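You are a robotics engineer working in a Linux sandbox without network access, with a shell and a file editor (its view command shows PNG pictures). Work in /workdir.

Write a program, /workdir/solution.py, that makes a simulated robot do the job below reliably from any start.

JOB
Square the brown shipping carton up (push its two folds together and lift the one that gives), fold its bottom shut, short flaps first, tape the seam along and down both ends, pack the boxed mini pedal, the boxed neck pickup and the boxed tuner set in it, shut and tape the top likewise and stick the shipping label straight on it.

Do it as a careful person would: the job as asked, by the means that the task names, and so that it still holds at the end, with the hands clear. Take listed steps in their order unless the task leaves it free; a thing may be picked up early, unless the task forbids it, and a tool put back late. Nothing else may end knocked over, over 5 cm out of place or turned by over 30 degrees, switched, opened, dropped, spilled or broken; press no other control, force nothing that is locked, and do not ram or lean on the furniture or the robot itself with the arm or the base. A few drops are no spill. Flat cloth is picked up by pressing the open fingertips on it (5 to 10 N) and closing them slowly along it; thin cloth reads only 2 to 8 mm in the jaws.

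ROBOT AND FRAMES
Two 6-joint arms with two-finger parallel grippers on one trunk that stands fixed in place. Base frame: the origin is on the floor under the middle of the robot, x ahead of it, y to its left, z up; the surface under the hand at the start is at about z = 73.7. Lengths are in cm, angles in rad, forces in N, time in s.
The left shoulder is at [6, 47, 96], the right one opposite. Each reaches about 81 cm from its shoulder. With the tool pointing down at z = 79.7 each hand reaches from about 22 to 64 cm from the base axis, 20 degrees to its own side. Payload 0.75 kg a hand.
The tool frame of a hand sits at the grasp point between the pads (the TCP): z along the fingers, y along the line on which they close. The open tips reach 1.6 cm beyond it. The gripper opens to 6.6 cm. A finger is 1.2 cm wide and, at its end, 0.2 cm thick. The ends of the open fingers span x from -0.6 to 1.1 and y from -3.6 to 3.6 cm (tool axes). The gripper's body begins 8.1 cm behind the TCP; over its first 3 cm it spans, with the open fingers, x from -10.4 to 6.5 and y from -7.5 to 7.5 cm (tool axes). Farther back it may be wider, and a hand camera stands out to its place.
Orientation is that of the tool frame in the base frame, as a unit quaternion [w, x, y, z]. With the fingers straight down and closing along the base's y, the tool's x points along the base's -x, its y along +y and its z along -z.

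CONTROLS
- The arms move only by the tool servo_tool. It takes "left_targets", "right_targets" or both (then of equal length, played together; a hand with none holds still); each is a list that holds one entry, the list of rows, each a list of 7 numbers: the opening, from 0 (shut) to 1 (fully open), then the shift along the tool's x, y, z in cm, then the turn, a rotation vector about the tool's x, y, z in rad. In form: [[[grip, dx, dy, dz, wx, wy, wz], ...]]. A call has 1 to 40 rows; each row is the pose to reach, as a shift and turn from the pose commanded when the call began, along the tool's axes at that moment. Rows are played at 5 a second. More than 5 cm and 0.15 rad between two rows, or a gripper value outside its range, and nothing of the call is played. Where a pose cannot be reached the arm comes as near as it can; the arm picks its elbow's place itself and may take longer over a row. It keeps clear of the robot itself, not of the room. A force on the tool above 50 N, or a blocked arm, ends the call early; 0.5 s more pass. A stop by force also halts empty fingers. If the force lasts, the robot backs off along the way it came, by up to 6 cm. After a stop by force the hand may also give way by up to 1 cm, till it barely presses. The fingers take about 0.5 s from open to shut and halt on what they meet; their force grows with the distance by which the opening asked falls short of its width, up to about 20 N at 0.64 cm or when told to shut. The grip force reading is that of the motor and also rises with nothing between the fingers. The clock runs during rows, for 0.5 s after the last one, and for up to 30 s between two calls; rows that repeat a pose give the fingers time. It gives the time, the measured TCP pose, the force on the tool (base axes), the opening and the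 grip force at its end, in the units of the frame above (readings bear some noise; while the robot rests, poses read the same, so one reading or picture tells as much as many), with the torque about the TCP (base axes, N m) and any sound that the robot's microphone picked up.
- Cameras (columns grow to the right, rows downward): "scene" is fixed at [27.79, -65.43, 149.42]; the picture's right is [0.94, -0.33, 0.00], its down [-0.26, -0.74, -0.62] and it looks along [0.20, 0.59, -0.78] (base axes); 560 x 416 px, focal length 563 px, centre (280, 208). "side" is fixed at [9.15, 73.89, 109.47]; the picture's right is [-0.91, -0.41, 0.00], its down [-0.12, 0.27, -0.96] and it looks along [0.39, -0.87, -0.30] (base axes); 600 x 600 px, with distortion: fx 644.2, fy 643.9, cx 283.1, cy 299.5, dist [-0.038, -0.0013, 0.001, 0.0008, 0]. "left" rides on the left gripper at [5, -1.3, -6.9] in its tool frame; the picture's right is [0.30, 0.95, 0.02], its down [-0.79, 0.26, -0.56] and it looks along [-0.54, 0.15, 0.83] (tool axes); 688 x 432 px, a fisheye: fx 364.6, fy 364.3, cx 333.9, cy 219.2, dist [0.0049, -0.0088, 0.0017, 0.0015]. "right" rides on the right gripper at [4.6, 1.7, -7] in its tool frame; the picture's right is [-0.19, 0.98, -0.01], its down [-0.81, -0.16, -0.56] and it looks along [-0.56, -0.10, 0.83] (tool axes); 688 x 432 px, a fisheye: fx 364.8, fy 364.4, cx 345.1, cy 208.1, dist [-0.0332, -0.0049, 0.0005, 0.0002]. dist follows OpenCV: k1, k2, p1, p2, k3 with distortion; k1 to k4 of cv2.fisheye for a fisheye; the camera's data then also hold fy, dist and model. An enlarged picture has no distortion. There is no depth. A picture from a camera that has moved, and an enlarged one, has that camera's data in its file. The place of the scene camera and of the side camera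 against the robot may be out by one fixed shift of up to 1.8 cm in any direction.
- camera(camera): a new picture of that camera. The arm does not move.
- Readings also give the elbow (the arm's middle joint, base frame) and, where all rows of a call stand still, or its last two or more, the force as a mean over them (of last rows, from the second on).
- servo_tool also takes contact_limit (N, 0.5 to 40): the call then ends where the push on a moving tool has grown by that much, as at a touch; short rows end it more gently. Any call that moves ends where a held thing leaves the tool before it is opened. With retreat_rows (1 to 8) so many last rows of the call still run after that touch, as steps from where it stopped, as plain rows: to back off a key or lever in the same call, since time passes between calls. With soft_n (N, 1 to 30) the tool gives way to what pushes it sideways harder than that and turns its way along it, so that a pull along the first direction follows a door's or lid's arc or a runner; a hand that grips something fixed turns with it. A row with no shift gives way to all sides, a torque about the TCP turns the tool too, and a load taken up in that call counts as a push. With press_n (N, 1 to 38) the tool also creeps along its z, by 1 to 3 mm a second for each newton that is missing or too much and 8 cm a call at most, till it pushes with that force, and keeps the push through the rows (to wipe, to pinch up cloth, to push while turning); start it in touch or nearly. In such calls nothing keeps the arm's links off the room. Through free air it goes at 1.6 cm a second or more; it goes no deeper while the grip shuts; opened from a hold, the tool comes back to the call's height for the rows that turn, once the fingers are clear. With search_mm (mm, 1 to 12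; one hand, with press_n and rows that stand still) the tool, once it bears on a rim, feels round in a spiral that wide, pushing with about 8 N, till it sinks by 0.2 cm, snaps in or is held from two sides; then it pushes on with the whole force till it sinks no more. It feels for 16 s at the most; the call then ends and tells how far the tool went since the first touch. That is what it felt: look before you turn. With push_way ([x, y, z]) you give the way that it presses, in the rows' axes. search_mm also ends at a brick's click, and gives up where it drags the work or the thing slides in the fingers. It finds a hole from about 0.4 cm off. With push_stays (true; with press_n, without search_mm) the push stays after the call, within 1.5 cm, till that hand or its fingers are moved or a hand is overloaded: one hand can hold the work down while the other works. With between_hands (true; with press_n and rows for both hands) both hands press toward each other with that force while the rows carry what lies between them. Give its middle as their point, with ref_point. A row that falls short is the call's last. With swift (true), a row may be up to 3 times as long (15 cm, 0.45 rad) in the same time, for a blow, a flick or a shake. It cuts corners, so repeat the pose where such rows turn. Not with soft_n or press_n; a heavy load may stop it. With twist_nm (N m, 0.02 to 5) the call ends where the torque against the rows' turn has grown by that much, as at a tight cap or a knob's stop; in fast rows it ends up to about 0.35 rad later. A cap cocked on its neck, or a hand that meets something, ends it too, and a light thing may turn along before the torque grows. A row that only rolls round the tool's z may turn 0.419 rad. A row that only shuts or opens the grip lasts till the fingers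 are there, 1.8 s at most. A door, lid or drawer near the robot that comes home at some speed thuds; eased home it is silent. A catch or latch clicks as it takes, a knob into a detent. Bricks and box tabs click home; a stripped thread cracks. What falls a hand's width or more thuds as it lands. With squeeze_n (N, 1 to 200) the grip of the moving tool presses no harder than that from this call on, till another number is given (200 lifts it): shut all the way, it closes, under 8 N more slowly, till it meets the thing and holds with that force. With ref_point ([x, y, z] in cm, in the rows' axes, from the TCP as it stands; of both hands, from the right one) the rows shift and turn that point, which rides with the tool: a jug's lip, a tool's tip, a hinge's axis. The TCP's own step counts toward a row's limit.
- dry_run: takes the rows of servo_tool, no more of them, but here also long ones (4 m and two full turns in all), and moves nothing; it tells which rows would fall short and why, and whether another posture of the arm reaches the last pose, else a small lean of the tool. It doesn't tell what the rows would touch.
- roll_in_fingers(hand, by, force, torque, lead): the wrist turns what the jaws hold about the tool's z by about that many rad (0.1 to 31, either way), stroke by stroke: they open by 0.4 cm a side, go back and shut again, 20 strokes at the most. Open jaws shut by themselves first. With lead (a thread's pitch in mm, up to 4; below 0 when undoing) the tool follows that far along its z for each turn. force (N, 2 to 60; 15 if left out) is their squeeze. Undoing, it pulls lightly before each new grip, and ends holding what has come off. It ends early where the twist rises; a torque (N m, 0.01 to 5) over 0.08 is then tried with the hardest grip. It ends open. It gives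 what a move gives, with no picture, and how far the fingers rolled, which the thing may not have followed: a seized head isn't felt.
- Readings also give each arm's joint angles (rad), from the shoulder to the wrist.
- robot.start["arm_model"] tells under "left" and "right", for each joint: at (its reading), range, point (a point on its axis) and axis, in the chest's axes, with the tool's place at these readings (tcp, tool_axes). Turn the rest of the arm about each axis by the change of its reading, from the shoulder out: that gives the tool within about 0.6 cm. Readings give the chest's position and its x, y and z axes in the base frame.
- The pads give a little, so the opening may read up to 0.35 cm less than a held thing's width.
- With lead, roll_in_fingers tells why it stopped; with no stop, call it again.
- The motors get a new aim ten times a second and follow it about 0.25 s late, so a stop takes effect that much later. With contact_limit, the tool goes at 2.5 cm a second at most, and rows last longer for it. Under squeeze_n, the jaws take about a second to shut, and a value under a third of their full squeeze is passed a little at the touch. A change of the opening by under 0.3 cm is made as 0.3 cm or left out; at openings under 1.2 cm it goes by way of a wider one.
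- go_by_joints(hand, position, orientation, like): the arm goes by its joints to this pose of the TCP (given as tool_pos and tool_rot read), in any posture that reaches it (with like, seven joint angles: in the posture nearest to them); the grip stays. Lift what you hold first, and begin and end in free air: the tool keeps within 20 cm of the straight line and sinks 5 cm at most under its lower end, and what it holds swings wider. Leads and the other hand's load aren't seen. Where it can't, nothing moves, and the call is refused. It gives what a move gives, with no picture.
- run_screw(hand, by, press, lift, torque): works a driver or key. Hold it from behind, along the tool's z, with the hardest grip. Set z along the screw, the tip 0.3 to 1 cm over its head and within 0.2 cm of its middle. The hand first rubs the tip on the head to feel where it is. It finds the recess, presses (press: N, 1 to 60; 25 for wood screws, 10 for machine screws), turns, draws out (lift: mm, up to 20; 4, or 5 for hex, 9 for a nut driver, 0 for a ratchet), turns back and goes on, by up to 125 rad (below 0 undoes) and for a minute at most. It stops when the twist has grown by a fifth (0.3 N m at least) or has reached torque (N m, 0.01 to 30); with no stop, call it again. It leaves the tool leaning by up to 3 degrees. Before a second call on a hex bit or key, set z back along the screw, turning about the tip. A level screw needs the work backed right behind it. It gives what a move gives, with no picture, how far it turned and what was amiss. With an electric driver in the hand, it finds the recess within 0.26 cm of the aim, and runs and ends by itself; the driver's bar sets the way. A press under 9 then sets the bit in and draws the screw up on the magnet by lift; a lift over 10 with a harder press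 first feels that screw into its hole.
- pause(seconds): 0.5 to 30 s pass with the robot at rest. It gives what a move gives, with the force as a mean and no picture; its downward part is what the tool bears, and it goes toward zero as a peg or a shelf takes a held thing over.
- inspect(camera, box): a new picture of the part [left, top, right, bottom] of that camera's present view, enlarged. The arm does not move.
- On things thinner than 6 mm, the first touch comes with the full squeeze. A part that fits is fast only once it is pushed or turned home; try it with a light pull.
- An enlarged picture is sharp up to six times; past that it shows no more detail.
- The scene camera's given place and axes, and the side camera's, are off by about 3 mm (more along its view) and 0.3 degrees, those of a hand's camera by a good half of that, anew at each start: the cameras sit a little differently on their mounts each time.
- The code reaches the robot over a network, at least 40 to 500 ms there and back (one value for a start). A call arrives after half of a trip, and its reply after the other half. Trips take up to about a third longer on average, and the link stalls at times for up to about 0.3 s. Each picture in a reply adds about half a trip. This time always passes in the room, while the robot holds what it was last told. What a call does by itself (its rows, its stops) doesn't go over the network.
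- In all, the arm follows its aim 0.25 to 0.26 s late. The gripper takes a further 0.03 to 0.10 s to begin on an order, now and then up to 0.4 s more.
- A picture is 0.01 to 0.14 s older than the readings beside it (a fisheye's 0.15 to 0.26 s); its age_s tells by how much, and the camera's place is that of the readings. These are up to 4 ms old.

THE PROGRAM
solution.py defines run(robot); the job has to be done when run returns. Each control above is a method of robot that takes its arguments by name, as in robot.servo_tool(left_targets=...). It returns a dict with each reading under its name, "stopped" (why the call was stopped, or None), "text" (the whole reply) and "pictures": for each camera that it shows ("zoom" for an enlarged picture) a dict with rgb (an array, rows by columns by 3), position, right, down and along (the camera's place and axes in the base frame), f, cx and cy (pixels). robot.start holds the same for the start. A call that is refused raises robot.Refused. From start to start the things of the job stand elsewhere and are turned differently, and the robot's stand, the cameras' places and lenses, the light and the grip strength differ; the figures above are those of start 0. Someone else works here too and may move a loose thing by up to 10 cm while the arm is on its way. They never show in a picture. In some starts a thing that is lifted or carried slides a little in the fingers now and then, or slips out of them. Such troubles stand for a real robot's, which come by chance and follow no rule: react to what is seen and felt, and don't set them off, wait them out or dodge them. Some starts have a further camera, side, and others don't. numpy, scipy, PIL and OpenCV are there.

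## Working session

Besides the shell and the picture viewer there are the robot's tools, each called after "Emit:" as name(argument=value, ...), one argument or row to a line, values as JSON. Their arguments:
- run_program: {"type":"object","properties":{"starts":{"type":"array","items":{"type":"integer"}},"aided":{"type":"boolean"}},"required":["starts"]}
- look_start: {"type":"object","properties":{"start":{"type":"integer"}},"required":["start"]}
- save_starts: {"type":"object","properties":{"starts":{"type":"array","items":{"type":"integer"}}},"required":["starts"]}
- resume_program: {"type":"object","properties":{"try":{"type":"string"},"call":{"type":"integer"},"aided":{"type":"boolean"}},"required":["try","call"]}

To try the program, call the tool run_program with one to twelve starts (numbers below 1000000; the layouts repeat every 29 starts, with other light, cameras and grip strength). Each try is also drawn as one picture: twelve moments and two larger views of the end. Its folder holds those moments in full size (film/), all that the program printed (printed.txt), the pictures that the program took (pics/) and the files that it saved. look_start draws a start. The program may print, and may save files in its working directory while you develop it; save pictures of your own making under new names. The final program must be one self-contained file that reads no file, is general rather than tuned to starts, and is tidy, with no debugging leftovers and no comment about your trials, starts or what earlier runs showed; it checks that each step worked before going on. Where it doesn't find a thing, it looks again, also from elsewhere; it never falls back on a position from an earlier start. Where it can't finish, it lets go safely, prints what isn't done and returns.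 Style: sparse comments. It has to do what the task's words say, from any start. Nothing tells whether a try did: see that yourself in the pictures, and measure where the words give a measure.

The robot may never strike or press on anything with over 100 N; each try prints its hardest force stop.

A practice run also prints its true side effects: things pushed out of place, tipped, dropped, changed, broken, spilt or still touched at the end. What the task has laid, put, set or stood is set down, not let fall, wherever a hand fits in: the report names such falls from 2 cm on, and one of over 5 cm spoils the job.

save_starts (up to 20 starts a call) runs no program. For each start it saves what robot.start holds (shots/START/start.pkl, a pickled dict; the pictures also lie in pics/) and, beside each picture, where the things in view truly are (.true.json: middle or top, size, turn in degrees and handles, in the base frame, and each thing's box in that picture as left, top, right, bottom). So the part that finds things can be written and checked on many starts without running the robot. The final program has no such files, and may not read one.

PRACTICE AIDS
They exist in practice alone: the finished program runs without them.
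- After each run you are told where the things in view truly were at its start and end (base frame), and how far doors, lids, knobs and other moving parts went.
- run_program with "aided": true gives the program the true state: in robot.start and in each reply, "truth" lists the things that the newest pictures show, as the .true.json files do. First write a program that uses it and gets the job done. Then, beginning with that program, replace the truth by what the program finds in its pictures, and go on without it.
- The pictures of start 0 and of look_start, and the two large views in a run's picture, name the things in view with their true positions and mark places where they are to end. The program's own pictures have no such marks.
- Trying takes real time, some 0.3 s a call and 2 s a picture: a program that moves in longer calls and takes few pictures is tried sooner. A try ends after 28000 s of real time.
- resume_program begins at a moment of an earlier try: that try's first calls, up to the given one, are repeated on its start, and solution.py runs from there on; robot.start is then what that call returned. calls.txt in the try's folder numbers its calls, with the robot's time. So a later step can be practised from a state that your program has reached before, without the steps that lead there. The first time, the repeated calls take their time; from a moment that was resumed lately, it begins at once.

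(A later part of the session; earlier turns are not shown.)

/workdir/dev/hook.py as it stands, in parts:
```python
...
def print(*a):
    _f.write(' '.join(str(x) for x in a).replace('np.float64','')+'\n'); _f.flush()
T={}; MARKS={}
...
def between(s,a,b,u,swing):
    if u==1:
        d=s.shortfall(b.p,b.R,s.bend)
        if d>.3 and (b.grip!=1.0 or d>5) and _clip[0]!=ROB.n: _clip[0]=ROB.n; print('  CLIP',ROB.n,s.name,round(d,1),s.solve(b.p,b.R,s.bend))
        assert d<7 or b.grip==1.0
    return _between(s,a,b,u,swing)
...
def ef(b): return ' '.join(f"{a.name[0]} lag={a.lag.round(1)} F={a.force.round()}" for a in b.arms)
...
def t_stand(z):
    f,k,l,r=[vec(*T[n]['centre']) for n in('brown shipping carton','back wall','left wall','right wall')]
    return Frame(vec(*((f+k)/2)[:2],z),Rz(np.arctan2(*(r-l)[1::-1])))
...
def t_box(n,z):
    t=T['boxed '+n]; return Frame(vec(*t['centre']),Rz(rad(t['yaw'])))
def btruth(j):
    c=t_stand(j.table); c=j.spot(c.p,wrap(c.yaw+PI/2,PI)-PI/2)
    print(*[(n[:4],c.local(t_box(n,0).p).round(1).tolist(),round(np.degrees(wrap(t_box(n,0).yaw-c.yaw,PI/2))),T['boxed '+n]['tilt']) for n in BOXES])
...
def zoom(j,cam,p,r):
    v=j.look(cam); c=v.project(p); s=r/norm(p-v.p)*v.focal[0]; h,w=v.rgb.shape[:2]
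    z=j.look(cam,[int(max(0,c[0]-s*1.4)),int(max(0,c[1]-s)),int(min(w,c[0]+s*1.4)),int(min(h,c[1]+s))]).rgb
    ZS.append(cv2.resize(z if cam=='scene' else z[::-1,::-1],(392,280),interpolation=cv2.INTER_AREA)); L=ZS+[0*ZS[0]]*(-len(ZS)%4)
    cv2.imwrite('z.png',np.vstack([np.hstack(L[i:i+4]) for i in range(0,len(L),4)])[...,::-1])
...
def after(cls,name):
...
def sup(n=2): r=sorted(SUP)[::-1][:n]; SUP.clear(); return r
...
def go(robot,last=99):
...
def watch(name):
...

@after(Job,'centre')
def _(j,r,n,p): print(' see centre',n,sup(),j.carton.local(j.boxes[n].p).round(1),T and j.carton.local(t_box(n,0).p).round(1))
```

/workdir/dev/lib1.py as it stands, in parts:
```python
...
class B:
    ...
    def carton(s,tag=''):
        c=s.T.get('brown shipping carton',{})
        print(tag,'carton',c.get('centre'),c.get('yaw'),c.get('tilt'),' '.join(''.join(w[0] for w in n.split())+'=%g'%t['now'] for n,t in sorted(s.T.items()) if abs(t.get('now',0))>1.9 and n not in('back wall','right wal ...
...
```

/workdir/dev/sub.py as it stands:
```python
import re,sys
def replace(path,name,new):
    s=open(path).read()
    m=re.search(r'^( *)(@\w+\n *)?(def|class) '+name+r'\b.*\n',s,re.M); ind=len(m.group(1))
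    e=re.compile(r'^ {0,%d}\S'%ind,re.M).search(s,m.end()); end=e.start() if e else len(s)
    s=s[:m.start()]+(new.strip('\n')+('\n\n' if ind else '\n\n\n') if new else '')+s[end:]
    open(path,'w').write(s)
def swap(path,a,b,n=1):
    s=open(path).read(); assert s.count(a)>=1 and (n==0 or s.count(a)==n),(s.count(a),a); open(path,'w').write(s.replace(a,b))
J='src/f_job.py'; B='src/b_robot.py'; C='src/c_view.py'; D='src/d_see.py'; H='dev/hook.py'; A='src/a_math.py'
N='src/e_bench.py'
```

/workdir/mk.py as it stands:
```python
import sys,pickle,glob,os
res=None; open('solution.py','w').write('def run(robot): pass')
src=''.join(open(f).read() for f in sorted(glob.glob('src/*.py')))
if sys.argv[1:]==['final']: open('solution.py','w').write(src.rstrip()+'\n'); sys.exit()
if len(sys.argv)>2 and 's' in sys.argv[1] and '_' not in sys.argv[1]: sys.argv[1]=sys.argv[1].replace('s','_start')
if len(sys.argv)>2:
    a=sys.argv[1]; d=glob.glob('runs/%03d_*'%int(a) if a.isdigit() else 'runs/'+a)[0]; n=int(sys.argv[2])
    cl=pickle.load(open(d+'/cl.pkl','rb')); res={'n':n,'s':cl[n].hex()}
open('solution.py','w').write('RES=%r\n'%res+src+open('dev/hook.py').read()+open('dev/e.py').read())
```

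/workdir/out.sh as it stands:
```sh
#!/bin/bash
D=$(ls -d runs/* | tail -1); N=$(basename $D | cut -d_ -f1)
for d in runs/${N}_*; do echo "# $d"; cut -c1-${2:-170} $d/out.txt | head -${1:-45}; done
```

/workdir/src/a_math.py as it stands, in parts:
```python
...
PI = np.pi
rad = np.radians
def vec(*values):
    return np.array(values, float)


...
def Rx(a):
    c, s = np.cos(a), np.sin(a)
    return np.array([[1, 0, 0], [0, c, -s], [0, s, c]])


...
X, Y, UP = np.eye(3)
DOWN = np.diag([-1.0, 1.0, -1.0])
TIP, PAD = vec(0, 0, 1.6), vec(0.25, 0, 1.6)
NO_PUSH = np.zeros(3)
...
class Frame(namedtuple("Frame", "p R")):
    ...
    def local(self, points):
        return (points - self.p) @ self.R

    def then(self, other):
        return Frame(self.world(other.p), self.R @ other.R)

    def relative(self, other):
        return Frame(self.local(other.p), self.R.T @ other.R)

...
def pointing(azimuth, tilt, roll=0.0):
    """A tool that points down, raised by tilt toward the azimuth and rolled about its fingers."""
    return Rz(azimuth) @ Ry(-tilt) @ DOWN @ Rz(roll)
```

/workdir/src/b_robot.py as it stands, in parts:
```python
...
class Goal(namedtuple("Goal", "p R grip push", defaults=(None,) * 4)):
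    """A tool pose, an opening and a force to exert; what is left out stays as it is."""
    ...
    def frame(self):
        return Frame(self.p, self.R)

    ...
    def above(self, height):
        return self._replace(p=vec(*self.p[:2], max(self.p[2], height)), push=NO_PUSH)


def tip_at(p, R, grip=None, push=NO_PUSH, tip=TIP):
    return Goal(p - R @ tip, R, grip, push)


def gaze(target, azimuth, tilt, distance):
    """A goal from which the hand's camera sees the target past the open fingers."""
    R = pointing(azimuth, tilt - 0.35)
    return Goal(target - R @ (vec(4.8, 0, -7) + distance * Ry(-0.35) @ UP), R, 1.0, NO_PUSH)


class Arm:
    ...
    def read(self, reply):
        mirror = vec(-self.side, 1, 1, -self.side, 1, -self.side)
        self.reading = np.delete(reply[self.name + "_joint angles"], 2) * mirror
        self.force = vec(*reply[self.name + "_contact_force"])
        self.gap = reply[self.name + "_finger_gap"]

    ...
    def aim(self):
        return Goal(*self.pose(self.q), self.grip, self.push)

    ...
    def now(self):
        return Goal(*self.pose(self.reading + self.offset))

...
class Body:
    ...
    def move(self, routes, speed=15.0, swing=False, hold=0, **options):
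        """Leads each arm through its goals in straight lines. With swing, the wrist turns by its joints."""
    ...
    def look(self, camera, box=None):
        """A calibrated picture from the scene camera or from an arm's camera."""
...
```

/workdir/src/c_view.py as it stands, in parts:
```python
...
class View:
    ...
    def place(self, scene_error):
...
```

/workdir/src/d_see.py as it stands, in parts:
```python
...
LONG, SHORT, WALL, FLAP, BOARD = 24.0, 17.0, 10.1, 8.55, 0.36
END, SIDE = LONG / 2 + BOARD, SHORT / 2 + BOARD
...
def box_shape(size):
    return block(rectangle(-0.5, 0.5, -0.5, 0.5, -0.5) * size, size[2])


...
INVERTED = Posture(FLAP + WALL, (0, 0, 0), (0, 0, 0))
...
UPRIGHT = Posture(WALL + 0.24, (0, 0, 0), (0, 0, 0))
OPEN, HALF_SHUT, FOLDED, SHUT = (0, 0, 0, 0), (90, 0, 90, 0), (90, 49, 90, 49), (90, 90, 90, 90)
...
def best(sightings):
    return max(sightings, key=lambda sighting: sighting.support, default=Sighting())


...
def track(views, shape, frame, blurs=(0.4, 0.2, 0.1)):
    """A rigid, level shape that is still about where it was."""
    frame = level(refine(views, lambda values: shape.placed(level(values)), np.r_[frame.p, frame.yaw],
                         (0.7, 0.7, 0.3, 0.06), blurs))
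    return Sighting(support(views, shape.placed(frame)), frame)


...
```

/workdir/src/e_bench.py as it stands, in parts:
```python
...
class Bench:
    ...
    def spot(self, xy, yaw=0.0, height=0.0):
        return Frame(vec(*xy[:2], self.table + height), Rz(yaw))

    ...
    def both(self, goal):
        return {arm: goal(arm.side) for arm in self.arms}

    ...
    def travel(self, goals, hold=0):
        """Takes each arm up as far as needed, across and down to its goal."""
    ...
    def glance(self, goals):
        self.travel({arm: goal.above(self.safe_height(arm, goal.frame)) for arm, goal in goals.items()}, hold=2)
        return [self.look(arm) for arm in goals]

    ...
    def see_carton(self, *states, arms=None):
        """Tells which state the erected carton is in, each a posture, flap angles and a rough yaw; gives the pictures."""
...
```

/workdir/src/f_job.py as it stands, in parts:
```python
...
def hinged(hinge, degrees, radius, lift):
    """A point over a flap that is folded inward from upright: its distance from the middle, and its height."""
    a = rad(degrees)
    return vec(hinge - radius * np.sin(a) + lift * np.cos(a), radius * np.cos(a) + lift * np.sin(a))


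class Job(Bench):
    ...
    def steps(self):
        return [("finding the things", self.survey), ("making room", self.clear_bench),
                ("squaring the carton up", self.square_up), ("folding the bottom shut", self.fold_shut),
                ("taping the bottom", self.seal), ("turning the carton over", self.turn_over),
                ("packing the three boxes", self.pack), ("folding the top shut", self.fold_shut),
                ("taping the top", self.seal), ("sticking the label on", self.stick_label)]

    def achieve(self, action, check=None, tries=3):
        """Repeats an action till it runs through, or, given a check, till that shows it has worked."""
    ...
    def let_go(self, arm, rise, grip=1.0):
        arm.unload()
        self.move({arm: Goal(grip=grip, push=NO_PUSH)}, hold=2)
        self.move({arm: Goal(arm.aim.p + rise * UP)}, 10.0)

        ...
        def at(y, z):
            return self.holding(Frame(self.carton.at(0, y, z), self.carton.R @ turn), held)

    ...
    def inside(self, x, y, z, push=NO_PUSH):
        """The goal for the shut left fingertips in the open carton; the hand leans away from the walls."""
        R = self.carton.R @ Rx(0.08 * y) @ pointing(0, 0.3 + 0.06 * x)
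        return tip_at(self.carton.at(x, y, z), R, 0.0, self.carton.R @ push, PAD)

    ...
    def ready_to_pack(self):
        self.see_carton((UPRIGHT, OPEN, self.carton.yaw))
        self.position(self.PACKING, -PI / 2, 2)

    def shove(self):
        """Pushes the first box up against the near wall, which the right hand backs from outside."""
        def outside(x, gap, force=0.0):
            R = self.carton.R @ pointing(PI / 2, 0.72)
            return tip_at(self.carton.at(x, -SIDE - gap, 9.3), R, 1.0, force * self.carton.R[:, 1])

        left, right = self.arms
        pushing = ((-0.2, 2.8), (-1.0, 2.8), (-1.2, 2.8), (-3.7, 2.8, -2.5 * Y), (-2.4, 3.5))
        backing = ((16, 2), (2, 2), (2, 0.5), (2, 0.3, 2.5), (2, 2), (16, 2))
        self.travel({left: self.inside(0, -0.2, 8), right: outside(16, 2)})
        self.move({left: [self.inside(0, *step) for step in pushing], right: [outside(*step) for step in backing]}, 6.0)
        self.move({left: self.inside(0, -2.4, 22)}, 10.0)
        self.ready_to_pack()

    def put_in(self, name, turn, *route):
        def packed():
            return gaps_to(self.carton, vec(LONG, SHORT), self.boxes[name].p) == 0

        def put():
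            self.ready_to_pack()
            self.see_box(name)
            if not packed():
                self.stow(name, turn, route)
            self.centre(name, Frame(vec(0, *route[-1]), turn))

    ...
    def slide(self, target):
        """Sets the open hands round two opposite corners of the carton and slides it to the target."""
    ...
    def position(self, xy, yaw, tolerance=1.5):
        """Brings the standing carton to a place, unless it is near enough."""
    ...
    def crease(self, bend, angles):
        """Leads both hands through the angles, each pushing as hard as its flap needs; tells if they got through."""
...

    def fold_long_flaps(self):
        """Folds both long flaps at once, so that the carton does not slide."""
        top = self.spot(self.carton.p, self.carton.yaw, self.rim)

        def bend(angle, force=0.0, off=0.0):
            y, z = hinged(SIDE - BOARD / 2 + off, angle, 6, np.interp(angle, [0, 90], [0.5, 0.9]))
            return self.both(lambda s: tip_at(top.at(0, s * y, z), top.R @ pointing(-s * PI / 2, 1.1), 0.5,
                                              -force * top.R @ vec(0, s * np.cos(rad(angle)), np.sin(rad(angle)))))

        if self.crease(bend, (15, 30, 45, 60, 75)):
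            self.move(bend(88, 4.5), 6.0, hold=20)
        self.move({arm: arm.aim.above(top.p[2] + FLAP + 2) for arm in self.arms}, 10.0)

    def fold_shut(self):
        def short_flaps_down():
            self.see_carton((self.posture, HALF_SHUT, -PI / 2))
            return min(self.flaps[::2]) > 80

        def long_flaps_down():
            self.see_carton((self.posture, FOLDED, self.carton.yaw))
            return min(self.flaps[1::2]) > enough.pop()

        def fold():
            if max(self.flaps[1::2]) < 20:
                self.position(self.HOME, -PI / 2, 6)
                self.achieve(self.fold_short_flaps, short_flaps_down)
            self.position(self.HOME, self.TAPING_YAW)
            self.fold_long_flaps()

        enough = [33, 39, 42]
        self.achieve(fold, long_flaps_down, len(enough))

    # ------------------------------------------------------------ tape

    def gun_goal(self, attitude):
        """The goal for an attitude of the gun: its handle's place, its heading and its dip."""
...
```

```bash
cd /workdir && cat > /tmp/p.py <<'E'
exec(open('dev/sub.py').read())
replace(J,'centre','''
    def nudge(self, name, steady):
        """Presses on the outer end of a box in the carton and slides it to the middle; the right hand may steady the carton."""
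        box, size = self.carton.relative(self.boxes[name]), self.sizes[name]
        x, y, z = box.at(0, 0, size[2] / 2)
        brim = np.sign(x) * (np.abs(box.R[0]) @ size / 2 - 1.3)
        self.travel({self.left: self.inside(0, y / 2, z + 8)})
        self.move({self.left: self.inside(brim + x, y, z + 1.5)}, 8.0)
        if steady:
            self.pinch_flap(9)
        self.move({self.left: [self.inside(brim + off, y, z + lift, -force * UP)
                               for off, lift, force in ((x, 0.5, 0), (x, 0, 5), (0, 0, 5), (0, 2, 0))]}, 5.0)
        if steady:
            self.let_go(self.right, 7.5, 0.6)
            self.move({self.right: Goal(self.right.aim.p - 15 * Y)})
        self.move({self.left: [self.inside(0, y / 2, height) for height in (z + 8, 22)]}, 8.0)

    def centre(self, name, place):
        """Looks where a box has come to lie, and moves it back if it is in the way of a short flap."""
        for tilt in (0.45, 0.5, 0.42, 0.45):
            near = self.carton.then(place)
            views = self.glance({self.left: gaze(near.p, self.carton.yaw, tilt, 34)})
            sighting = best(track(views, box_shape(self.sizes[name]), Frame(near.p + x * self.carton.R[:, 0], near.R))
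                            for x in np.linspace(-3.2, 3.2, 9))
            if sighting.support > 0.21:
                self.boxes[name] = sighting.frame
                if abs(self.carton.local(sighting.frame.p)[0]) < 0.9:
                    return
                self.nudge(name, steady=place.p[1] < 0)
                self.ready_to_pack()
''')
replace(J,'swivel','''
    def on_flap(self, frame, x, rise, grip):
        y = -hinged(SIDE - BOARD / 2, np.clip(self.flaps[3], -20, 20), 6, 0)[0]
        return Goal(frame.at(x, y, self.rim + rise), frame.R @ DOWN, grip, NO_PUSH)

    def pinch_flap(self, x):
        """The right hand takes hold of the upright long flap on its side."""
        self.travel({self.right: self.on_flap(self.carton, x, 12.5, 0.8)})
        self.move({self.right: self.on_flap(self.carton, x, 5.5, 0.8)}, 8.0)
        self.move({self.right: Goal(grip=0.0)}, hold=3, squeeze_n=200)

    def swivel(self, target):
        """Slides the carton to the target by a flap."""
        self.pinch_flap(0)
        self.move({self.right: [self.on_flap(self.between(self.carton, target, u), 0, 5.7, 0.0)
                                for u in np.linspace(0, 1, 13)]}, 8.0)
        self.let_go(self.right, 7.5, 0.6)
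        self.carton = target
''')
E
python3 /tmp/p.py; cat > dev/e.py <<'E'
_c=Job.centre
def centre(j,n,p):
    s=j.sizes[n]; j.look('scene'); j.look(j.left); btruth(j); x,y,z=j.carton.local(t_box(n,0).p+s[2]/2*UP); d={'neck pickup':SG*2.8,'mini pedal':0,'tuner set':SG*2.2}[n]
    if d: j.move({j.left:j.inside(0,y/2,22)}); j.move({j.left:[j.inside(0,y/2,z+8),j.inside(0,y,z+1),j.inside(0,y,z,-3*UP),j.inside(d,y,z,-3*UP),j.inside(d,y,z+2),j.inside(0,y/2,z+8)]},5.0)
    _c(j,n,p)
Job.centre=centre; SG=-1
@after(Job,'nudge')
def _(j,r,n): j.look(j.left); print('nudged',ROB.n,sup(1),j.carton.local(j.boxes[n].p).round(1),t_stand(0).p.round(1)); btruth(j)
@watch('stow')
def _(j,n,*a):
    if 'neck' in n and j.left.now.p[2]<j.table+9: j.look(j.left); btruth(j)
    return [j.left.gap]
def run(robot): go(robot,7)
E
python3 mk.py 122s11 282
```

```text
(no output)
```

Emit:
resume_program(
  try="122_start11",
  call=282,
  aided=true,
)

```text
start 11: the program ran to its end; ended at 1479 s after 438 calls; force stops 0; side effects: none; picture: runs/127_start11/film.png
truly, at the start (base frame, cm): brown shipping carton middle [41.4, -8.7, 74.6], turned -92.0 degrees; boxed mini pedal middle [30.5, 17.5, 76.5], turned -99.0 degrees; brown shipping carton inside top [36.9, -8.5, 83.2], turned -92.0 degrees; boxed neck pickup middle [47.7, 18.0, 76.2], turned -104.0 degrees; boxed tuner set middle [39.5, 16.5, 76.3], turned -99.0 degrees; shipping label middle [59.2, 15.2, 81.9], turned -92.0 degrees; brown shipping carton left bottom flap middle [32.5, -4.8, 75.2], turned to 0.0 degrees (shut 90.0, open 0.0); brown shipping carton front bottom flap middle [32.0, -8.3, 74.6], turned to 0.0 degrees (shut 90.0, open 0.0); brown shipping carton left wall middle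 [41.5, -5.2, 75.2], turned to 2.0 degrees (shut 90.0, open 0.0); brown shipping carton back bottom flap middle [31.4, -25.3, 75.5], turned to 0.0 degrees (shut 90.0, open 0.0); brown shipping carton back wall middle [40.8, -25.6, 75.5], turned to 178.0 degrees (shut 90.0, open 0.0); brown shipping carton right bottom flap middle [31.6, -28.8, 74.9], turned to -0.0 degrees (shut 90.0, open 0.0); brown shipping carton left top flap middle [50.5, -5.5, 75.2], turned to 0.0 degrees (shut 90.0, open 0.0); brown shipping carton front top flap middle [50.7, -9.0, 74.6], turned to 0.0 degrees (shut 90.0, open 0.0); brown shipping carton right wall middle [40.6, -29.2, 74.9], turned to 2.0 degrees (shut 90.0, open 0.0); power lead middle [35.0, 36.0, 74.6]
truly, at the end (base frame, cm): brown shipping carton middle [30.1, -2.6, 79.6], turned 92.0 degrees; boxed mini pedal middle [41.8, -1.8, 76.8], turned -178.0 degrees; boxed neck pickup middle [33.0, -1.0, 76.8], turned -87.0 degrees; boxed tuner set middle [41.4, -1.4, 80.8], turned 2.0 degrees; shipping label middle [59.2, 15.2, 81.9], turned -92.0 degrees; brown shipping carton right top flap middle [38.7, 6.0, 85.1], turned to 78.8 degrees (shut 90.0, open 0.0); brown shipping carton left top flap middle [38.9, -9.8, 84.5], turned to 86.9 degrees (shut 90.0, open 0.0); brown shipping carton front top flap middle [30.2, -2.6, 89.0], turned to 0.3 degrees (shut 90.0, open 0.0); brown shipping carton right wall middle [38.4, 10.2, 79.6], turned to 87.8 degrees (shut 90.0, open 0.0); brown shipping carton left wall middle [39.2, -14.1, 79.6], turned to 87.8 degrees (shut 90.0, open 0.0); power lead middle [35.0, 36.0, 74.6]; patch lead middle [34.0, 39.8, 75.0]; power plug middle [45.0, 33.1, 74.9], turned -92.0 degrees;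 brown shipping carton back top flap middle [47.5, -1.4, 89.0], turned to -0.7 degrees (shut 90.0, open 0.0); power plug middle [45.2, 38.3, 74.9], turned -92.0 degrees; red tape gun middle [43.9, -50.7, 77.3], turned 59.0 degrees
truly, parts that move: brown shipping carton left bottom flap turns from 90 (shut) to 0 (open) degrees: 0 at the start, 0 to 91 on the way, 89.8 at the end; brown shipping carton front bottom flap turns from 90 (shut) to 0 (open) degrees: 0 at the start, 0 to 90.2 on the way, 90.1 at the end; brown shipping carton left wall turns from 90 (shut) to 0 (open) degrees: 2 at the start, 2 to 87.8 on the way, 87.8 at the end; brown shipping carton back bottom flap turns from 90 (shut) to 0 (open) degrees: 0 at the start, 0 to 90.2 on the way, 90 at the end; brown shipping carton back wall turns from 90 (shut) to 0 (open) degrees: 178 at the start, 92.2 to 178 on the way, 92.2 at the end; brown shipping carton right bottom flap turns from 90 (shut) to 0 (open) degrees: -0 at the start, -0 to 90 on the way, 89.7 at the end; brown shipping carton left top flap turns from 90 (shut) to 0 (open) degrees: 0 at the start, 0 to 144 on the way, 86.9 at the end; brown shipping carton front top flap turns from 90 (shut) to 0 (open) degrees: 0 at the start, -0.7 to 0.8 on the way, 0.3 at the end
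```

```bash
cd /workdir && ./out.sh 190 | grep -v -E '^ (held|confirm|see unm|w stow)' | cut -c1-140 | head -60
```

```text
# runs/127_start11
 see up 288 [0.23] [39.9 -6. ] -0.02 [-0.  2.  1.  0.] -2.6 ([1, 1, 0, 0], '[ 0.2 -0.1  0. ] -0.9')
 see up 300 [0.21] [38.  -2.8] -1.56 [ 2.  1.  1. -1.] -1.2 ([1, 1, 0, -1], '[ 0.2 -0.1  0. ] -0.2')
 see 302 neck pickup [0.51, 0.29] [41. 28. 76.] -0.3 [ 0.4 -0.1 -0.2] 0.6
('mini', [-27.3, -8.7, 2.4], -26, 0) ('neck', [-30.8, 3.4, 2.1], -16, 0) ('tune', [-32.6, 15.5, 2.2], -13, 0)
('mini', [-27.3, -8.7, 2.4], -26, 0) ('neck', [-30.8, 3.4, 2.1], -16, 0) ('tune', [-32.6, 15.5, 2.2], -13, 0)
('mini', [-27.3, -8.7, 2.4], -26, 0) ('neck', [-30.8, 3.4, 2.1], -16, 0) ('tune', [-32.6, 15.5, 2.2], -13, 0)
('mini', [-27.3, -8.7, 2.4], -26, 0) ('neck', [-30.8, 3.4, 2.1], -15, 0) ('tune', [-32.6, 15.5, 2.2], -13, 0)
('mini', [-27.3, -8.7, 2.4], -26, 0) ('neck', [0.2, -4.1, 3.7], 0, 23) ('tune', [-32.6, 15.5, 2.2], -13, 0)
('mini', [-27.2, -8.4, 2.4], -26, 0) ('neck', [0.2, -4.9, 2.8], -1, 0) ('tune', [-32.3, 15.8, 2.2], -13, 0)
('mini', [-27.2, -8.4, 2.4], -26, 0) ('neck', [0.2, -4.9, 2.8], -1, 0) ('tune', [-32.3, 15.8, 2.2], -13, 0)
nudged 343 [0.31] [-1.6 -4.9  3.1] [37.8 -2.5  0. ]
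('mini', [-27.2, -8.3, 2.4], -26, 0) ('neck', [-1.3, -4.7, 2.7], -1, 3) ('tune', [-32.2, 15.9, 2.2], -13, 0)
 see up 350 [0.2] [38.  -2.7] -1.55 [ 1.  1. -1.  0.] -1.6 ([1, 1, -1, 0], '[ 0.2 -0.2  0. ] -0.3')
nudged 363 [0.36] [-1.4 -4.7  2.9] [37.8 -2.5  0. ]
('mini', [-27.2, -8.4, 2.4], -26, 0) ('neck', [-1.3, -4.6, 2.7], -1, 3) ('tune', [-32.2, 15.8, 2.2], -13, 0)
 see up 370 [0.22] [38.1 -2.6] -1.55 [ 1.  1. -1.  2.] -1.5 ([1, 1, -1, 1], '[ 0.2 -0.1  0. ] -0.4')
nudged 383 [0.37] [-1.4 -4.6  3. ] [38.2 -2.4  0. ]
('mini', [-27.3, -8.2, 2.4], -27, 0) ('neck', [-1.2, -4.5, 2.7], 0, 3) ('tune', [-31.9, 16.1, 2.2], -14, 0)
 see up 390 [0.21] [38.4 -2.6] -1.54 [ 1.  1. -1.  2.] -1.5 ([1, 1, -1, 0], '[ 0.3 -0.1  0. ] -0.4')
nudged 403 [0.35] [-1.2 -4.6  2.9] [38.6 -2.4  0. ]
('mini', [-27.4, -8.3, 2.4], -28, 0) ('neck', [-1.2, -4.5, 2.7], 0, 3) ('tune', [-31.7, 16.1, 2.2], -15, 0)
 see up 410 [0.21] [38.7 -2.5] -1.52 [ 1.  1. -1.  2.] -1.3 ([1, 1, -1, 1], '[ 0.2 -0.1  0. ] -0.0')
 see centre neck pickup [] [-1.2 -5.   2.9] [-1.3 -4.7  2.7]
 see up 416 [0.2] [38.8 -2.5] -1.53 [ 1.  1. -1.  2.] -2.1 ([1, 1, -1, 1], '[ 0.2 -0.1  0. ] -0.7')
 see 418 mini pedal [0.49, 0.17] [29. 24. 76.] 1.1 [ 0.4 -0.1 -0.3] 0.5
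 see up 429 [0.2] [38.7 -2.3] -1.53 [ 1.  0. -1.  1.] -1.5 ([1, 1, -1, 1], '[ 0.2 -0.2  0. ] -0.2')
('mini', [-0.1, 3.0, 2.7], 0, 0) ('neck', [-1.3, -5.9, 2.7], 0, 3) ('tune', [-31.4, 16.0, 2.2], -15, 0)
 see centre mini pedal [0.41, 0.4] [-0.1  3.   2.5] [-0.2  2.9  2.7]
 see up 456 [0.2] [38.9 -2.3] -1.53 [ 1.  1. -1.  0.] -1.8 ([1, 1, -1, 0], '[ 0.2 -0.1  0. ] -0.8')
 see 458 tuner set [0.35, 0.2] [53. 30. 76.] 1.4 [ 0.4 -0.1 -0.2] -0.2
('mini', [-0.1, 3.0, 2.7], 0, 0) ('neck', [-1.3, -5.9, 2.7], 0, 3) ('tune', [-0.0, 2.5, 6.7], 0, 0)
nudged 487 [0.51] [-1.3  2.2  6.3] [38.6 -2.2  0. ]
('mini', [-0.1, 3.0, 2.7], 0, 0) ('neck', [-1.3, -5.9, 2.7], 0, 3) ('tune', [-0.4, 2.6, 6.7], 0, 0)
 see up 493 [0.2] [38.9 -2.3] -1.53 [ 1. -1. -1.  1.] -1.7 ([1, -1, -1, 0], '[ 0.2 -0.1  0. ] -0.5')
 see centre tuner set [0.55, 0.55] [-0.3  2.4  6.3] [-0.6  2.3  6.7]
 see up 501 [0.19] [38.9 -2.3] -1.53 [ 1. -1. -2.  1.] -1.9 ([1, -1, -1, 0], '[ 0.3 -0.2  0. ] -0.5')
('mini', [-0.1, 3.0, 2.7], 0, 0) ('neck', [-1.3, -5.9, 2.7], 0, 3) ('tune', [-0.4, 2.6, 6.7], 0, 0)
== mark packing the three boxes 501 t 1098.5
 crease False [(9.0), (4.5)]
 see up 523 [0.27] [39.1 -2.1] -1.54 [83. -1. 76.  0.] -2.3 ([83, -1, 76, 0], '[ 0.2 -0.1  0. ] -0.3')
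 crease False [(8.2), (2.8)]
 see up 545 [0.27] [39.1 -2.1] -1.54 [85. -1. 78. -0.] -2.2 ([86, -1, 78, 0], '[ 0.3 -0.1  0. ] -0.3')
 crease False [(8.2), (2.9)]
 see up 567 [0.28] [39.1 -2.1] -1.54 [86. -1. 78. -0.] -2.0 ([86, -1, 79, 0], '[ 0.2 -0.1  0. ] -0.1')
Setback: it did not come out right
   at 567 [] l lag=[ 0.  0. -0.] F=[ 7. -4.  5.] r lag=[ 0.1 -0.1 -0.2] F=[8. 2. 5.] [6.58, 6.6]
 see up 574 [0.29] [39.1 -2.1] -1.54 [86. -1. 78.  0.] -2.0 ([86, -1, 79, 0], '[ 0.2 -0.1  0. ] -0.1')
 crease False [(7.9), (2.9)]
 see up 596 [0.29] [39.1 -2.1] -1.54 [86. -1. 78. -0.] -1.9 ([87, -1, 79, 0], '[ 0.2 -0.1  0. ] -0.2')
 crease False [(8.3), (2.8)]
 see up 618 [0.27] [39.1 -2.1] -1.54 [87. -1. 78. -0.] -2.3 ([87, -1, 79, 0], '[ 0.2 -0.1  0. ] -0.3')
 crease False [(8.2), (3.1)]
 see up 640 [0.28] [39.1 -2.1] -1.54 [87. -1. 78.  0.] -2.0 ([87, -1, 79, 0], '[ 0.2 -0.1  0. ] -0.2')
Setback: it did not come out right
   at 640 [] l lag=[ 0.1 -0.2 -0.1] F=[ 7. -5.  5.] r lag=[ 0.  0. -0.] F=[8. 2. 5.] [6.6, 6.6]
 see up 647 [0.28] [39.  -2.1] -1.54 [86. -1. 78. -0.] -2.0 ([87, -1, 79, 0], '[ 0.2 -0.1  0. ] -0.1')
 crease False [(8.4), (2.7)]
 see up 669 [0.28] [39.1 -2.1] -1.55 [86. -1. 78. -0.] -2.3 ([87, -1, 79, 0], '[ 0.3 -0.1  0. ] -0.4')
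 crease False [(7.9), (2.9)]
```

```bash
cd /workdir && cp -r src old/src_127 && cat > /tmp/p.py <<'E'
exec(open('dev/sub.py').read())
replace(J,'nudge','')
replace(J,'centre','''
    def see_packed(self, name, place):
        near, shape = self.carton.then(place), box_shape(self.sizes[name])
        for turn, tilt in ((0, 0.45), (0.5, 0.4), (-0.3, 0.5)):
            views = self.glance({self.left: gaze(near.p, self.carton.yaw + turn, tilt, 34)})
            sighting = best(track(views, shape, Frame(near.p + x * self.carton.R[:, 0], near.R)) for x in range(-4, 5))
            if sighting.support > 0.2:
                self.boxes[name] = sighting.frame
                return
''')
swap(J,"self.centre(name, Frame","self.see_packed(name, Frame")
replace(J,'inside','')
replace(J,'shove','''
    def shove(self):
        """Pushes the first box up against the near wall, which the right hand backs from outside."""
        def inside(y, z, force=0.0):
            R = self.carton.R @ Rx(0.08 * y) @ pointing(0, 0.3)
            return tip_at(self.carton.at(0, y, z), R, 0.0, -force * self.carton.R[:, 1], PAD)

        def outside(x, gap, force=0.0):
            R = self.carton.R @ pointing(PI / 2, 0.72)
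            return tip_at(self.carton.at(x, -SIDE - gap, 9.3), R, 1.0, force * self.carton.R[:, 1])

        left, right = self.arms
        pushing = ((-0.2, 2.8), (-1.0, 2.8), (-1.2, 2.8), (-3.7, 2.8, 2.5), (-2.4, 3.5))
        backing = ((16, 2), (2, 2), (2, 0.5), (2, 0.3, 2.5), (2, 2), (16, 2))
        self.travel({left: inside(-0.2, 8), right: outside(16, 2)})
        self.move({left: [inside(*step) for step in pushing], right: [outside(*step) for step in backing]}, 6.0)
        self.move({left: inside(-2.4, 22)}, 10.0)
        self.ready_to_pack()
''')
replace(J,'on_flap',''); replace(J,'pinch_flap','')
replace(J,'swivel','''
    def swivel(self, target):
        """Pinches the upright long flap on the right and slides the carton to the target."""
        def pinch(u, rise, grip):
            frame = self.between(start, target, u)
            return Goal(frame.at(0, y, self.rim + rise), frame.R @ DOWN, grip, NO_PUSH)

        start, y = self.carton, -hinged(SIDE - BOARD / 2, np.clip(self.flaps[3], -20, 20), 6, 0)[0]
        self.travel({self.right: pinch(0, 12.5, 0.8)})
        self.move({self.right: pinch(0, 5.5, 0.8)}, 8.0)
        self.move({self.right: Goal(grip=0.0)}, hold=3, squeeze_n=200)
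        self.move({self.right: [pinch(u, 5.7, 0.0) for u in np.linspace(0, 1, 13)]}, 8.0)
        self.let_go(self.right, 7.5, 0.6)
        self.carton = target
''')
replace(J,'fold_long_flaps','''
    def on_long_flaps(self, angle, force=0.0, off=0.0):
        top = self.spot(self.carton.p, self.carton.yaw, self.rim)
        y, z = hinged(SIDE - BOARD / 2 + off, angle, 6, np.interp(angle, [0, 90], [0.5, 0.9]))
        return self.both(lambda s: tip_at(top.at(0, s * y, z), top.R @ pointing(-s * PI / 2, 1.1), 0.5,
                                          -force * top.R @ vec(0, s * np.cos(rad(angle)), np.sin(rad(angle)))))

    def tuck(self):
        """Holds down a short flap that stands too high, and folds the right long flap over it."""
        def press(z, force=0.0):
            x = np.copysign(6.5, self.flaps[2] - self.flaps[0])
            return tip_at(self.top.at(x, 1.5, z), self.top.R @ pointing(-0.6, 0.45), 0.3, -force * UP)

        left, right = self.arms
        self.travel({left: press(5), right: self.on_long_flaps(0, off=4)[right]})
        self.move({left: press(-0.8, 1.5)}, 6.0)
        self.move({right: [self.on_long_flaps(angle, 1 + angle / 30)[right] for angle in range(0, 76, 15)]}, 6.0, hold=10)
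        self.move({arm: arm.aim.above(self.top.p[2] + FLAP + 2) for arm in self.arms}, 10.0)

    def fold_long_flaps(self):
        """Folds both long flaps at once, so that the carton does not slide."""
        if self.crease(self.on_long_flaps, (15, 30, 45, 60, 75)):
            self.move(self.on_long_flaps(88, 4.5), 6.0, hold=20)
        self.move({arm: arm.aim.above(self.top.p[2] + FLAP + 2) for arm in self.arms}, 10.0)
''')
replace(J,'fold_shut','''
    def fold_shut(self):
        def short_flaps_down():
            self.see_carton((self.posture, HALF_SHUT, -PI / 2))
            return max(self.flaps[::2]) > 80 and min(self.flaps[::2]) > (80 if self.posture == INVERTED else 55)

        def long_flaps_down():
            self.see_carton((self.posture, FOLDED, self.carton.yaw))
            return min(self.flaps[1::2]) > enough.pop()

        def fold():
            if max(self.flaps[1::2]) < 20:
                self.position(self.HOME, -PI / 2, 6)
                self.achieve(self.fold_short_flaps, short_flaps_down)
            self.position(self.HOME, self.TAPING_YAW)
            if self.posture == UPRIGHT and min(self.flaps[::2]) < 84 and max(self.flaps[1::2]) < 20:
                self.tuck()
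            self.fold_long_flaps()

        enough = [33, 39, 42]
        self.achieve(fold, long_flaps_down, len(enough))
''')
swap(H,"@after(Job,'centre')","@after(Job,'see_packed')")
E
python3 /tmp/p.py; cat > dev/e.py <<'E'
def fl(j,*a):
    j.look('scene'); return [round(T[q+' top flap']['now']) for q in('left','back','right','front')],t_stand(0).p.round(1),ef(j.body)
watch('tuck')(lambda j:(zoom(j,'scene',j.top.p,18),*fl(j)))
@after(Job,'fold_long_flaps')
def _(j,r): print(*fl(j))
def run(robot): go(robot,8)
E
python3 mk.py 127s11 501
```

```text
(no output)
```

Emit:
resume_program(
  try="127_start11",
  call=501,
  aided=true,
)

```text
start 11: the program ran to its end; ended at 1341 s after 122 calls; force stops 0; side effects: none; picture: runs/128_start11/film.png
truly, at the start (base frame, cm): brown shipping carton middle [41.4, -8.7, 74.6], turned -92.0 degrees; boxed mini pedal middle [30.5, 17.5, 76.5], turned -99.0 degrees; brown shipping carton inside top [36.9, -8.5, 83.2], turned -92.0 degrees; boxed neck pickup middle [47.7, 18.0, 76.2], turned -104.0 degrees; boxed tuner set middle [39.5, 16.5, 76.3], turned -99.0 degrees; shipping label middle [59.2, 15.2, 81.9], turned -92.0 degrees; brown shipping carton left bottom flap middle [32.5, -4.8, 75.2], turned to 0.0 degrees (shut 90.0, open 0.0); brown shipping carton front bottom flap middle [32.0, -8.3, 74.6], turned to 0.0 degrees (shut 90.0, open 0.0); brown shipping carton left wall middle [41.5, -5.2, 75.2], turned to 2.0 degrees (shut 90.0, open 0.0); brown shipping carton back bottom flap middle [31.4, -25.3, 75.5], turned to 0.0 degrees (shut 90.0, open 0.0); brown shipping carton back wall middle [40.8, -25.6, 75.5], turned to 178.0 degrees (shut 90.0, open 0.0); brown shipping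 carton right bottom flap middle [31.6, -28.8, 74.9], turned to -0.0 degrees (shut 90.0, open 0.0); brown shipping carton left top flap middle [50.5, -5.5, 75.2], turned to 0.0 degrees (shut 90.0, open 0.0); brown shipping carton front top flap middle [50.7, -9.0, 74.6], turned to 0.0 degrees (shut 90.0, open 0.0); brown shipping carton right wall middle [40.6, -29.2, 74.9], turned to 2.0 degrees (shut 90.0, open 0.0); power lead middle [35.0, 36.0, 74.6]
truly, at the end (base frame, cm): brown shipping carton middle [40.6, -8.3, 79.6], turned 155.0 degrees; boxed mini pedal middle [45.5, 2.3, 76.8], turned -116.0 degrees; brown shipping carton inside top [44.3, -0.4, 75.2], turned 155.0 degrees; boxed neck pickup middle [40.5, -5.2, 76.8], turned -25.0 degrees; boxed tuner set middle [45.0, 2.1, 80.8], turned 64.0 degrees; shipping label middle [59.2, 15.2, 81.9], turned -92.0 degrees; brown shipping carton back top flap middle [46.4, 4.7, 87.6], turned to 47.2 degrees (shut 90.0, open 0.0); brown shipping carton right top flap middle [37.1, 3.0, 84.5], turned to 87.8 degrees (shut 90.0, open 0.0); brown shipping carton front top flap middle [40.8, -7.9, 89.0], turned to 5.6 degrees (shut 90.0, open 0.0); brown shipping carton right wall middle [33.2, 4.8, 79.6], turned to 89.2 degrees (shut 90.0, open 0.0); brown shipping carton back wall middle [47.8, 7.5, 79.6], turned to 90.8 degrees (shut 90.0, open 0.0); red tape gun middle [43.9, -50.7, 77.3], turned 59.0 degrees; power lead middle [35.0, 36.0, 74.6]; power plug middle [45.0, 33.1, 74.9], turned -92.0 degrees; patch lead middle [34.0, 39.8, 75.0]; power plug middle [45.2, 38.3, 74.9], turned -92.0 degrees
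truly, parts that move: brown shipping carton left bottom flap turns from 90 (shut) to 0 (open) degrees: 0 at the start, 0 to 89.8 on the way, 89.7 at the end; brown shipping carton front bottom flap turns from 90 (shut) to 0 (open) degrees: 0 at the start, 0 to 90 on the way, 89.9 at the end; brown shipping carton left wall turns from 90 (shut) to 0 (open) degrees: 2 at the start, 2 to 89.2 on the way, 89.2 at the end; brown shipping carton back bottom flap turns from 90 (shut) to 0 (open) degrees: 0 at the start, 0 to 90.2 on the way, 89.9 at the end; brown shipping carton back wall turns from 90 (shut) to 0 (open) degrees: 178 at the start, 90.8 to 178 on the way, 90.8 at the end; brown shipping carton right bottom flap turns from 90 (shut) to 0 (open) degrees: -0 at the start, -0 to 90 on the way, 89.7 at the end; brown shipping carton left top flap turns from 90 (shut) to 0 (open) degrees: 0 at the start, 0 to 143.6 on the way, 86.4 at the end; brown shipping carton front top flap turns from 90 (shut) to 0 (open) degrees: 0 at the start, -0.7 to 14.7 on the way, 5.6 at the end
```

```bash
cd /workdir && ./out.sh 190 | grep -v -E '^ (held|confirm|see unm|w stow|  roller|track)' | cut -c1-170 | head -40; cp $(ls -d runs/* | tail -1)/z.png m.png
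```

```text
# runs/128_start11
 crease False [(9.0), (4.2)]
 see up 523 [0.29] [38.9 -2.1] -1.54 [83. -2. 76.  1.] -1.9 ([83, -1, 76, 0], '[ 0.1 -0.1  0. ] -0.3')
 see up 535 [0.3] [42.2 -6.2] -0.47 [84.  1. 77.  0.] -2.2 ([83, -1, 76, 0], '[ 0.3 -0.1  0. ] -0.2')
 w tuck 536 None [83, -1, 76, 0] [41.8 -6.2  0. ] l lag=[-0.1 -0.1 -0. ] F=[ 1. -2.  4.] r lag=[-0.2 -0.   0.1] F=[-4. -4.  2.]
 w tuck 540 None [83, 1, 80, 0] [41.8 -6.2  0. ] l lag=[-0.1  0.5 -1.8] F=[-3.  1. 21.] r lag=[-0.2 -0.   0.1] F=[-5. -4.  3.]
 w tuck 544 None [83, 30, 104, 1] [44.4 -2.2  0. ] l lag=[-0.5  0.  -1. ] F=[-1.  2. 12.] r lag=[-2.   2.   0.5] F=[ -4. -15.   8.]
 w tuck 548 None [83, 13, 85, 1] [45.6 -0.3  0. ] l lag=[-0.1 -0.2  0.3] F=[ 0. -0. -7.] r lag=[-0.3 -0.   0.1] F=[ 1.  1. -7.]
 crease True [(5.4), (2.3)]
[86, 46, 88, 6] [43.  -0.1  0. ] l lag=[-0.1 -0.1  0.3] F=[-0. -1. -6.] r lag=[-0.1 -0.2 -0.1] F=[ 2.  0. -7.]
 see up 570 [0.28] [43.4 -0.2] -0.31 [87. 46. 87.  7.] -1.0 ([86, 46, 88, 6], '[ 0.3 -0.1  0. ] -0.4')
 see up 579 [0.3] [41.5 -5.5] -0.43 [87. 47. 87.  6.] -0.8 ([86, 46, 88, 6], '[ 0.3 -0.1  0. ] -0.2')
 crease True [(2.9), (2.7)]
[86, 47, 88, 6] [44.  -0.1  0. ] l lag=[0.  0.1 0.3] F=[ 1. -0. -6.] r lag=[ 0.  -0.1  0.1] F=[ 0.  1. -6.]
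 see up 596 [0.28] [44.3 -0.3] -0.39 [86. 47. 87.  4.] -1.7 ([86, 47, 88, 6], '[ 0.2 -0.1  0. ] -0.1')
 see up 605 [0.28] [41.5 -5.7] -0.43 [86. 46. 87.  7.] -1.0 ([86, 47, 88, 6], '[ 0.2 -0.1  0. ] -0.3')
 crease True [(3.4), (2.3)]
[86, 47, 88, 6] [44.2 -0.4  0. ] l lag=[ 0.1 -0.   0.4] F=[ 1. -2. -8.] r lag=[-0.1 -0.1  0.2] F=[ 2. -0. -6.]
 see up 623 [0.28] [44.5 -0.5] -0.44 [87. 47. 88.  4.] -1.1 ([86, 47, 88, 6], '[ 0.3 -0.1  0. ] -0.0')

    for k,(name,f) in list(enumerate(j.steps()))[k0:last+1]: f(); j.k=k+1; mark(j,name)
                                                             ~^^
  File "solution.py", line 1611, in fold_shut
    self.achieve(fold, long_flaps_down, len(enough))
    ~~~~~~~~~~~~^^^^^^^^^^^^^^^^^^^^^^^^^^^^^^^^^^^^
  File "solution.py", line 1094, in achieve
    raise Failed(reason)
<run_path>.Failed: it did not come out right
```

View /workdir/m.png

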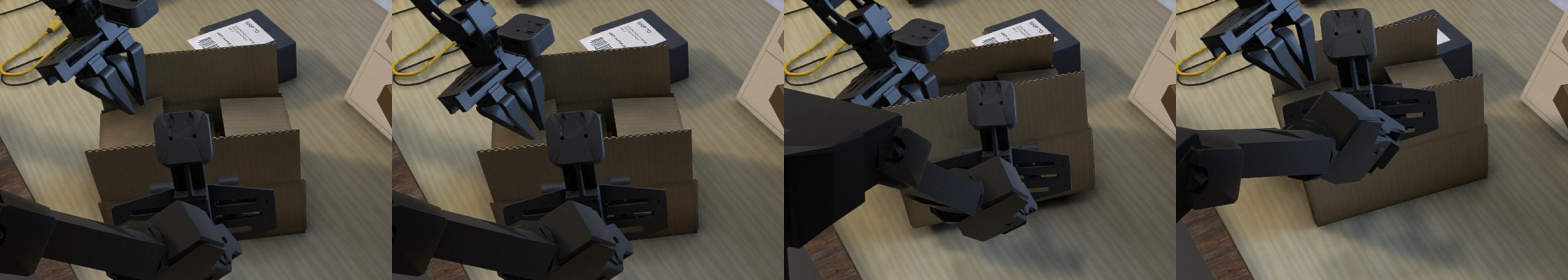

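```bash
cd /workdir && cat > /tmp/p.py <<'E'
exec(open('dev/sub.py').read())
replace(J,'on_long_flaps','''
    def on_long_flap(self, side, angle, force=0.0, off=0.0, radius=6.0):
        y, z = hinged(SIDE - BOARD / 2 + off, angle, radius, np.interp(angle, [0, 90], [0.5, 0.9]))
        return tip_at(self.top.at(0, side * y, z - BOARD), self.top.R @ pointing(-side * PI / 2, 1.1), 0.5,
                      -force * self.top.R @ vec(0, side * np.cos(rad(angle)), np.sin(rad(angle))))
''')
replace(J,'tuck','''
    def tuck(self):
        """Folds the left flap while the right hand, astride its own, backs the wall and holds a high short flap down."""
        def astride(z):
            x = np.copysign(6.5, self.flaps[2] - self.flaps[0])
            return tip_at(self.top.at(x, 1.3 - SIDE, z), self.top.R @ DOWN, 0.55)

        left, right = self.arms
        self.travel({left: self.on_long_flap(1, 0, off=4), right: astride(FLAP + 2)})
        self.move({right: astride(-1.1)}, 6.0)
        self.move({left: [self.on_long_flap(1, angle, 2 + angle / 35) for angle in range(0, 89, 11)]}, 5.0, hold=20)
        self.move({arm: arm.aim.above(self.top.p[2] + FLAP + 4) for arm in self.arms}, 10.0)
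        self.see_carton((self.posture, FOLDED, self.carton.yaw))
''')
replace(J,'fold_long_flaps','''
    def fold_long_flaps(self):
        """Folds both long flaps at once, so that the carton does not slide; a hand whose flap is done backs the wall."""
        def bend(angle, force=0.0, off=0.0):
            return self.both(lambda s: self.on_long_flap(s, 0, force, off, -1.5) if s * (self.flaps[1] - self.flaps[3]) > 20
                             else self.on_long_flap(s, angle, force, off))

        if self.crease(bend, (15, 30, 45, 60, 75)):
            self.move(bend(88, 4.5), 6.0, hold=20)
        self.move({arm: arm.aim.above(self.top.p[2] + FLAP + 2) for arm in self.arms}, 10.0)
''')
E
python3 /tmp/p.py; python3 mk.py 127s11 501
```

```text
(no output)
```

Emit:
resume_program(
  try="127_start11",
  call=501,
  aided=true,
)

```text
start 11: the program ran to its end; ended at 1590 s after 256 calls; force stops 0; side effects: none; picture: runs/129_start11/film.png
truly, at the start (base frame, cm): brown shipping carton middle [41.4, -8.7, 74.6], turned -92.0 degrees; boxed mini pedal middle [30.5, 17.5, 76.5], turned -99.0 degrees; brown shipping carton inside top [36.9, -8.5, 83.2], turned -92.0 degrees; boxed neck pickup middle [47.7, 18.0, 76.2], turned -104.0 degrees; boxed tuner set middle [39.5, 16.5, 76.3], turned -99.0 degrees; shipping label middle [59.2, 15.2, 81.9], turned -92.0 degrees; brown shipping carton left bottom flap middle [32.5, -4.8, 75.2], turned to 0.0 degrees (shut 90.0, open 0.0); brown shipping carton front bottom flap middle [32.0, -8.3, 74.6], turned to 0.0 degrees (shut 90.0, open 0.0); brown shipping carton left wall middle [41.5, -5.2, 75.2], turned to 2.0 degrees (shut 90.0, open 0.0); brown shipping carton back bottom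 flap middle [31.4, -25.3, 75.5], turned to 0.0 degrees (shut 90.0, open 0.0); brown shipping carton back wall middle [40.8, -25.6, 75.5], turned to 178.0 degrees (shut 90.0, open 0.0); brown shipping carton right bottom flap middle [31.6, -28.8, 74.9], turned to -0.0 degrees (shut 90.0, open 0.0); brown shipping carton left top flap middle [50.5, -5.5, 75.2], turned to 0.0 degrees (shut 90.0, open 0.0); brown shipping carton front top flap middle [50.7, -9.0, 74.6], turned to 0.0 degrees (shut 90.0, open 0.0); brown shipping carton right wall middle [40.6, -29.2, 74.9], turned to 2.0 degrees (shut 90.0, open 0.0); power lead middle [35.0, 36.0, 74.6]
truly, at the end (base frame, cm): brown shipping carton middle [37.8, -14.4, 79.6], turned 151.0 degrees; boxed neck pickup middle [38.1, -10.9, 76.8], turned -28.0 degrees; shipping label middle [59.2, 15.2, 81.9], turned -92.0 degrees; brown shipping carton right top flap middle [35.0, -3.0, 84.3], turned to 90.0 degrees (shut 90.0, open 0.0); brown shipping carton left top flap middle [48.8, -10.6, 84.3], turned to 90.0 degrees (shut 90.0, open 0.0); brown shipping carton right wall middle [31.2, -0.9, 79.6], turned to 89.2 degrees (shut 90.0, open 0.0); brown shipping carton left wall middle [52.6, -12.6, 79.6], turned to 89.2 degrees (shut 90.0, open 0.0); brown shipping carton back top flap middle [43.9, -2.9, 84.7], turned to 90.3 degrees (shut 90.0, open 0.0); brown shipping carton front top flap middle [39.9, -10.7, 84.7], turned to 90.2 degrees (shut 90.0, open 0.0); leaflet middle [78.8, -21.5, 87.6], turned -92.0 degrees; brown shipping carton left bottom flap middle [48.8, -10.6, 74.9], turned to 89.7 degrees (shut 90.0, open 0.0); brown shipping carton back wall middle [46.0, 0.9, 79.6], turned to 90.8 degrees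 (shut 90.0, open 0.0); brown shipping carton front bottom flap middle [39.9, -10.7, 74.6], turned to 90.0 degrees (shut 90.0, open 0.0); brown shipping carton back bottom flap middle [43.9, -2.9, 74.6], turned to 90.0 degrees (shut 90.0, open 0.0); red tape gun middle [45.2, -51.1, 77.3], turned 59.0 degrees; power lead middle [35.0, 36.0, 74.6]
truly, parts that move: brown shipping carton left bottom flap turns from 90 (shut) to 0 (open) degrees: 0 at the start, 0 to 90.8 on the way, 89.7 at the end; brown shipping carton front bottom flap turns from 90 (shut) to 0 (open) degrees: 0 at the start, 0 to 90 on the way, 90 at the end; brown shipping carton left wall turns from 90 (shut) to 0 (open) degrees: 2 at the start, 2 to 89.4 on the way, 89.2 at the end; brown shipping carton back bottom flap turns from 90 (shut) to 0 (open) degrees: 0 at the start, 0 to 90.1 on the way, 90 at the end; brown shipping carton back wall turns from 90 (shut) to 0 (open) degrees: 178 at the start, 90.6 to 178 on the way, 90.8 at the end; brown shipping carton right bottom flap turns from 90 (shut) to 0 (open) degrees: -0 at the start, -0 to 89.8 on the way, 89.7 at the end; brown shipping carton left top flap turns from 90 (shut) to 0 (open) degrees: 0 at the start, 0 to 144 on the way, 90 at the end; brown shipping carton front top flap turns from 90 (shut) to 0 (open) degrees: 0 at the start, -0.1 to 90.3 on the way, 90.2 at the end
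```

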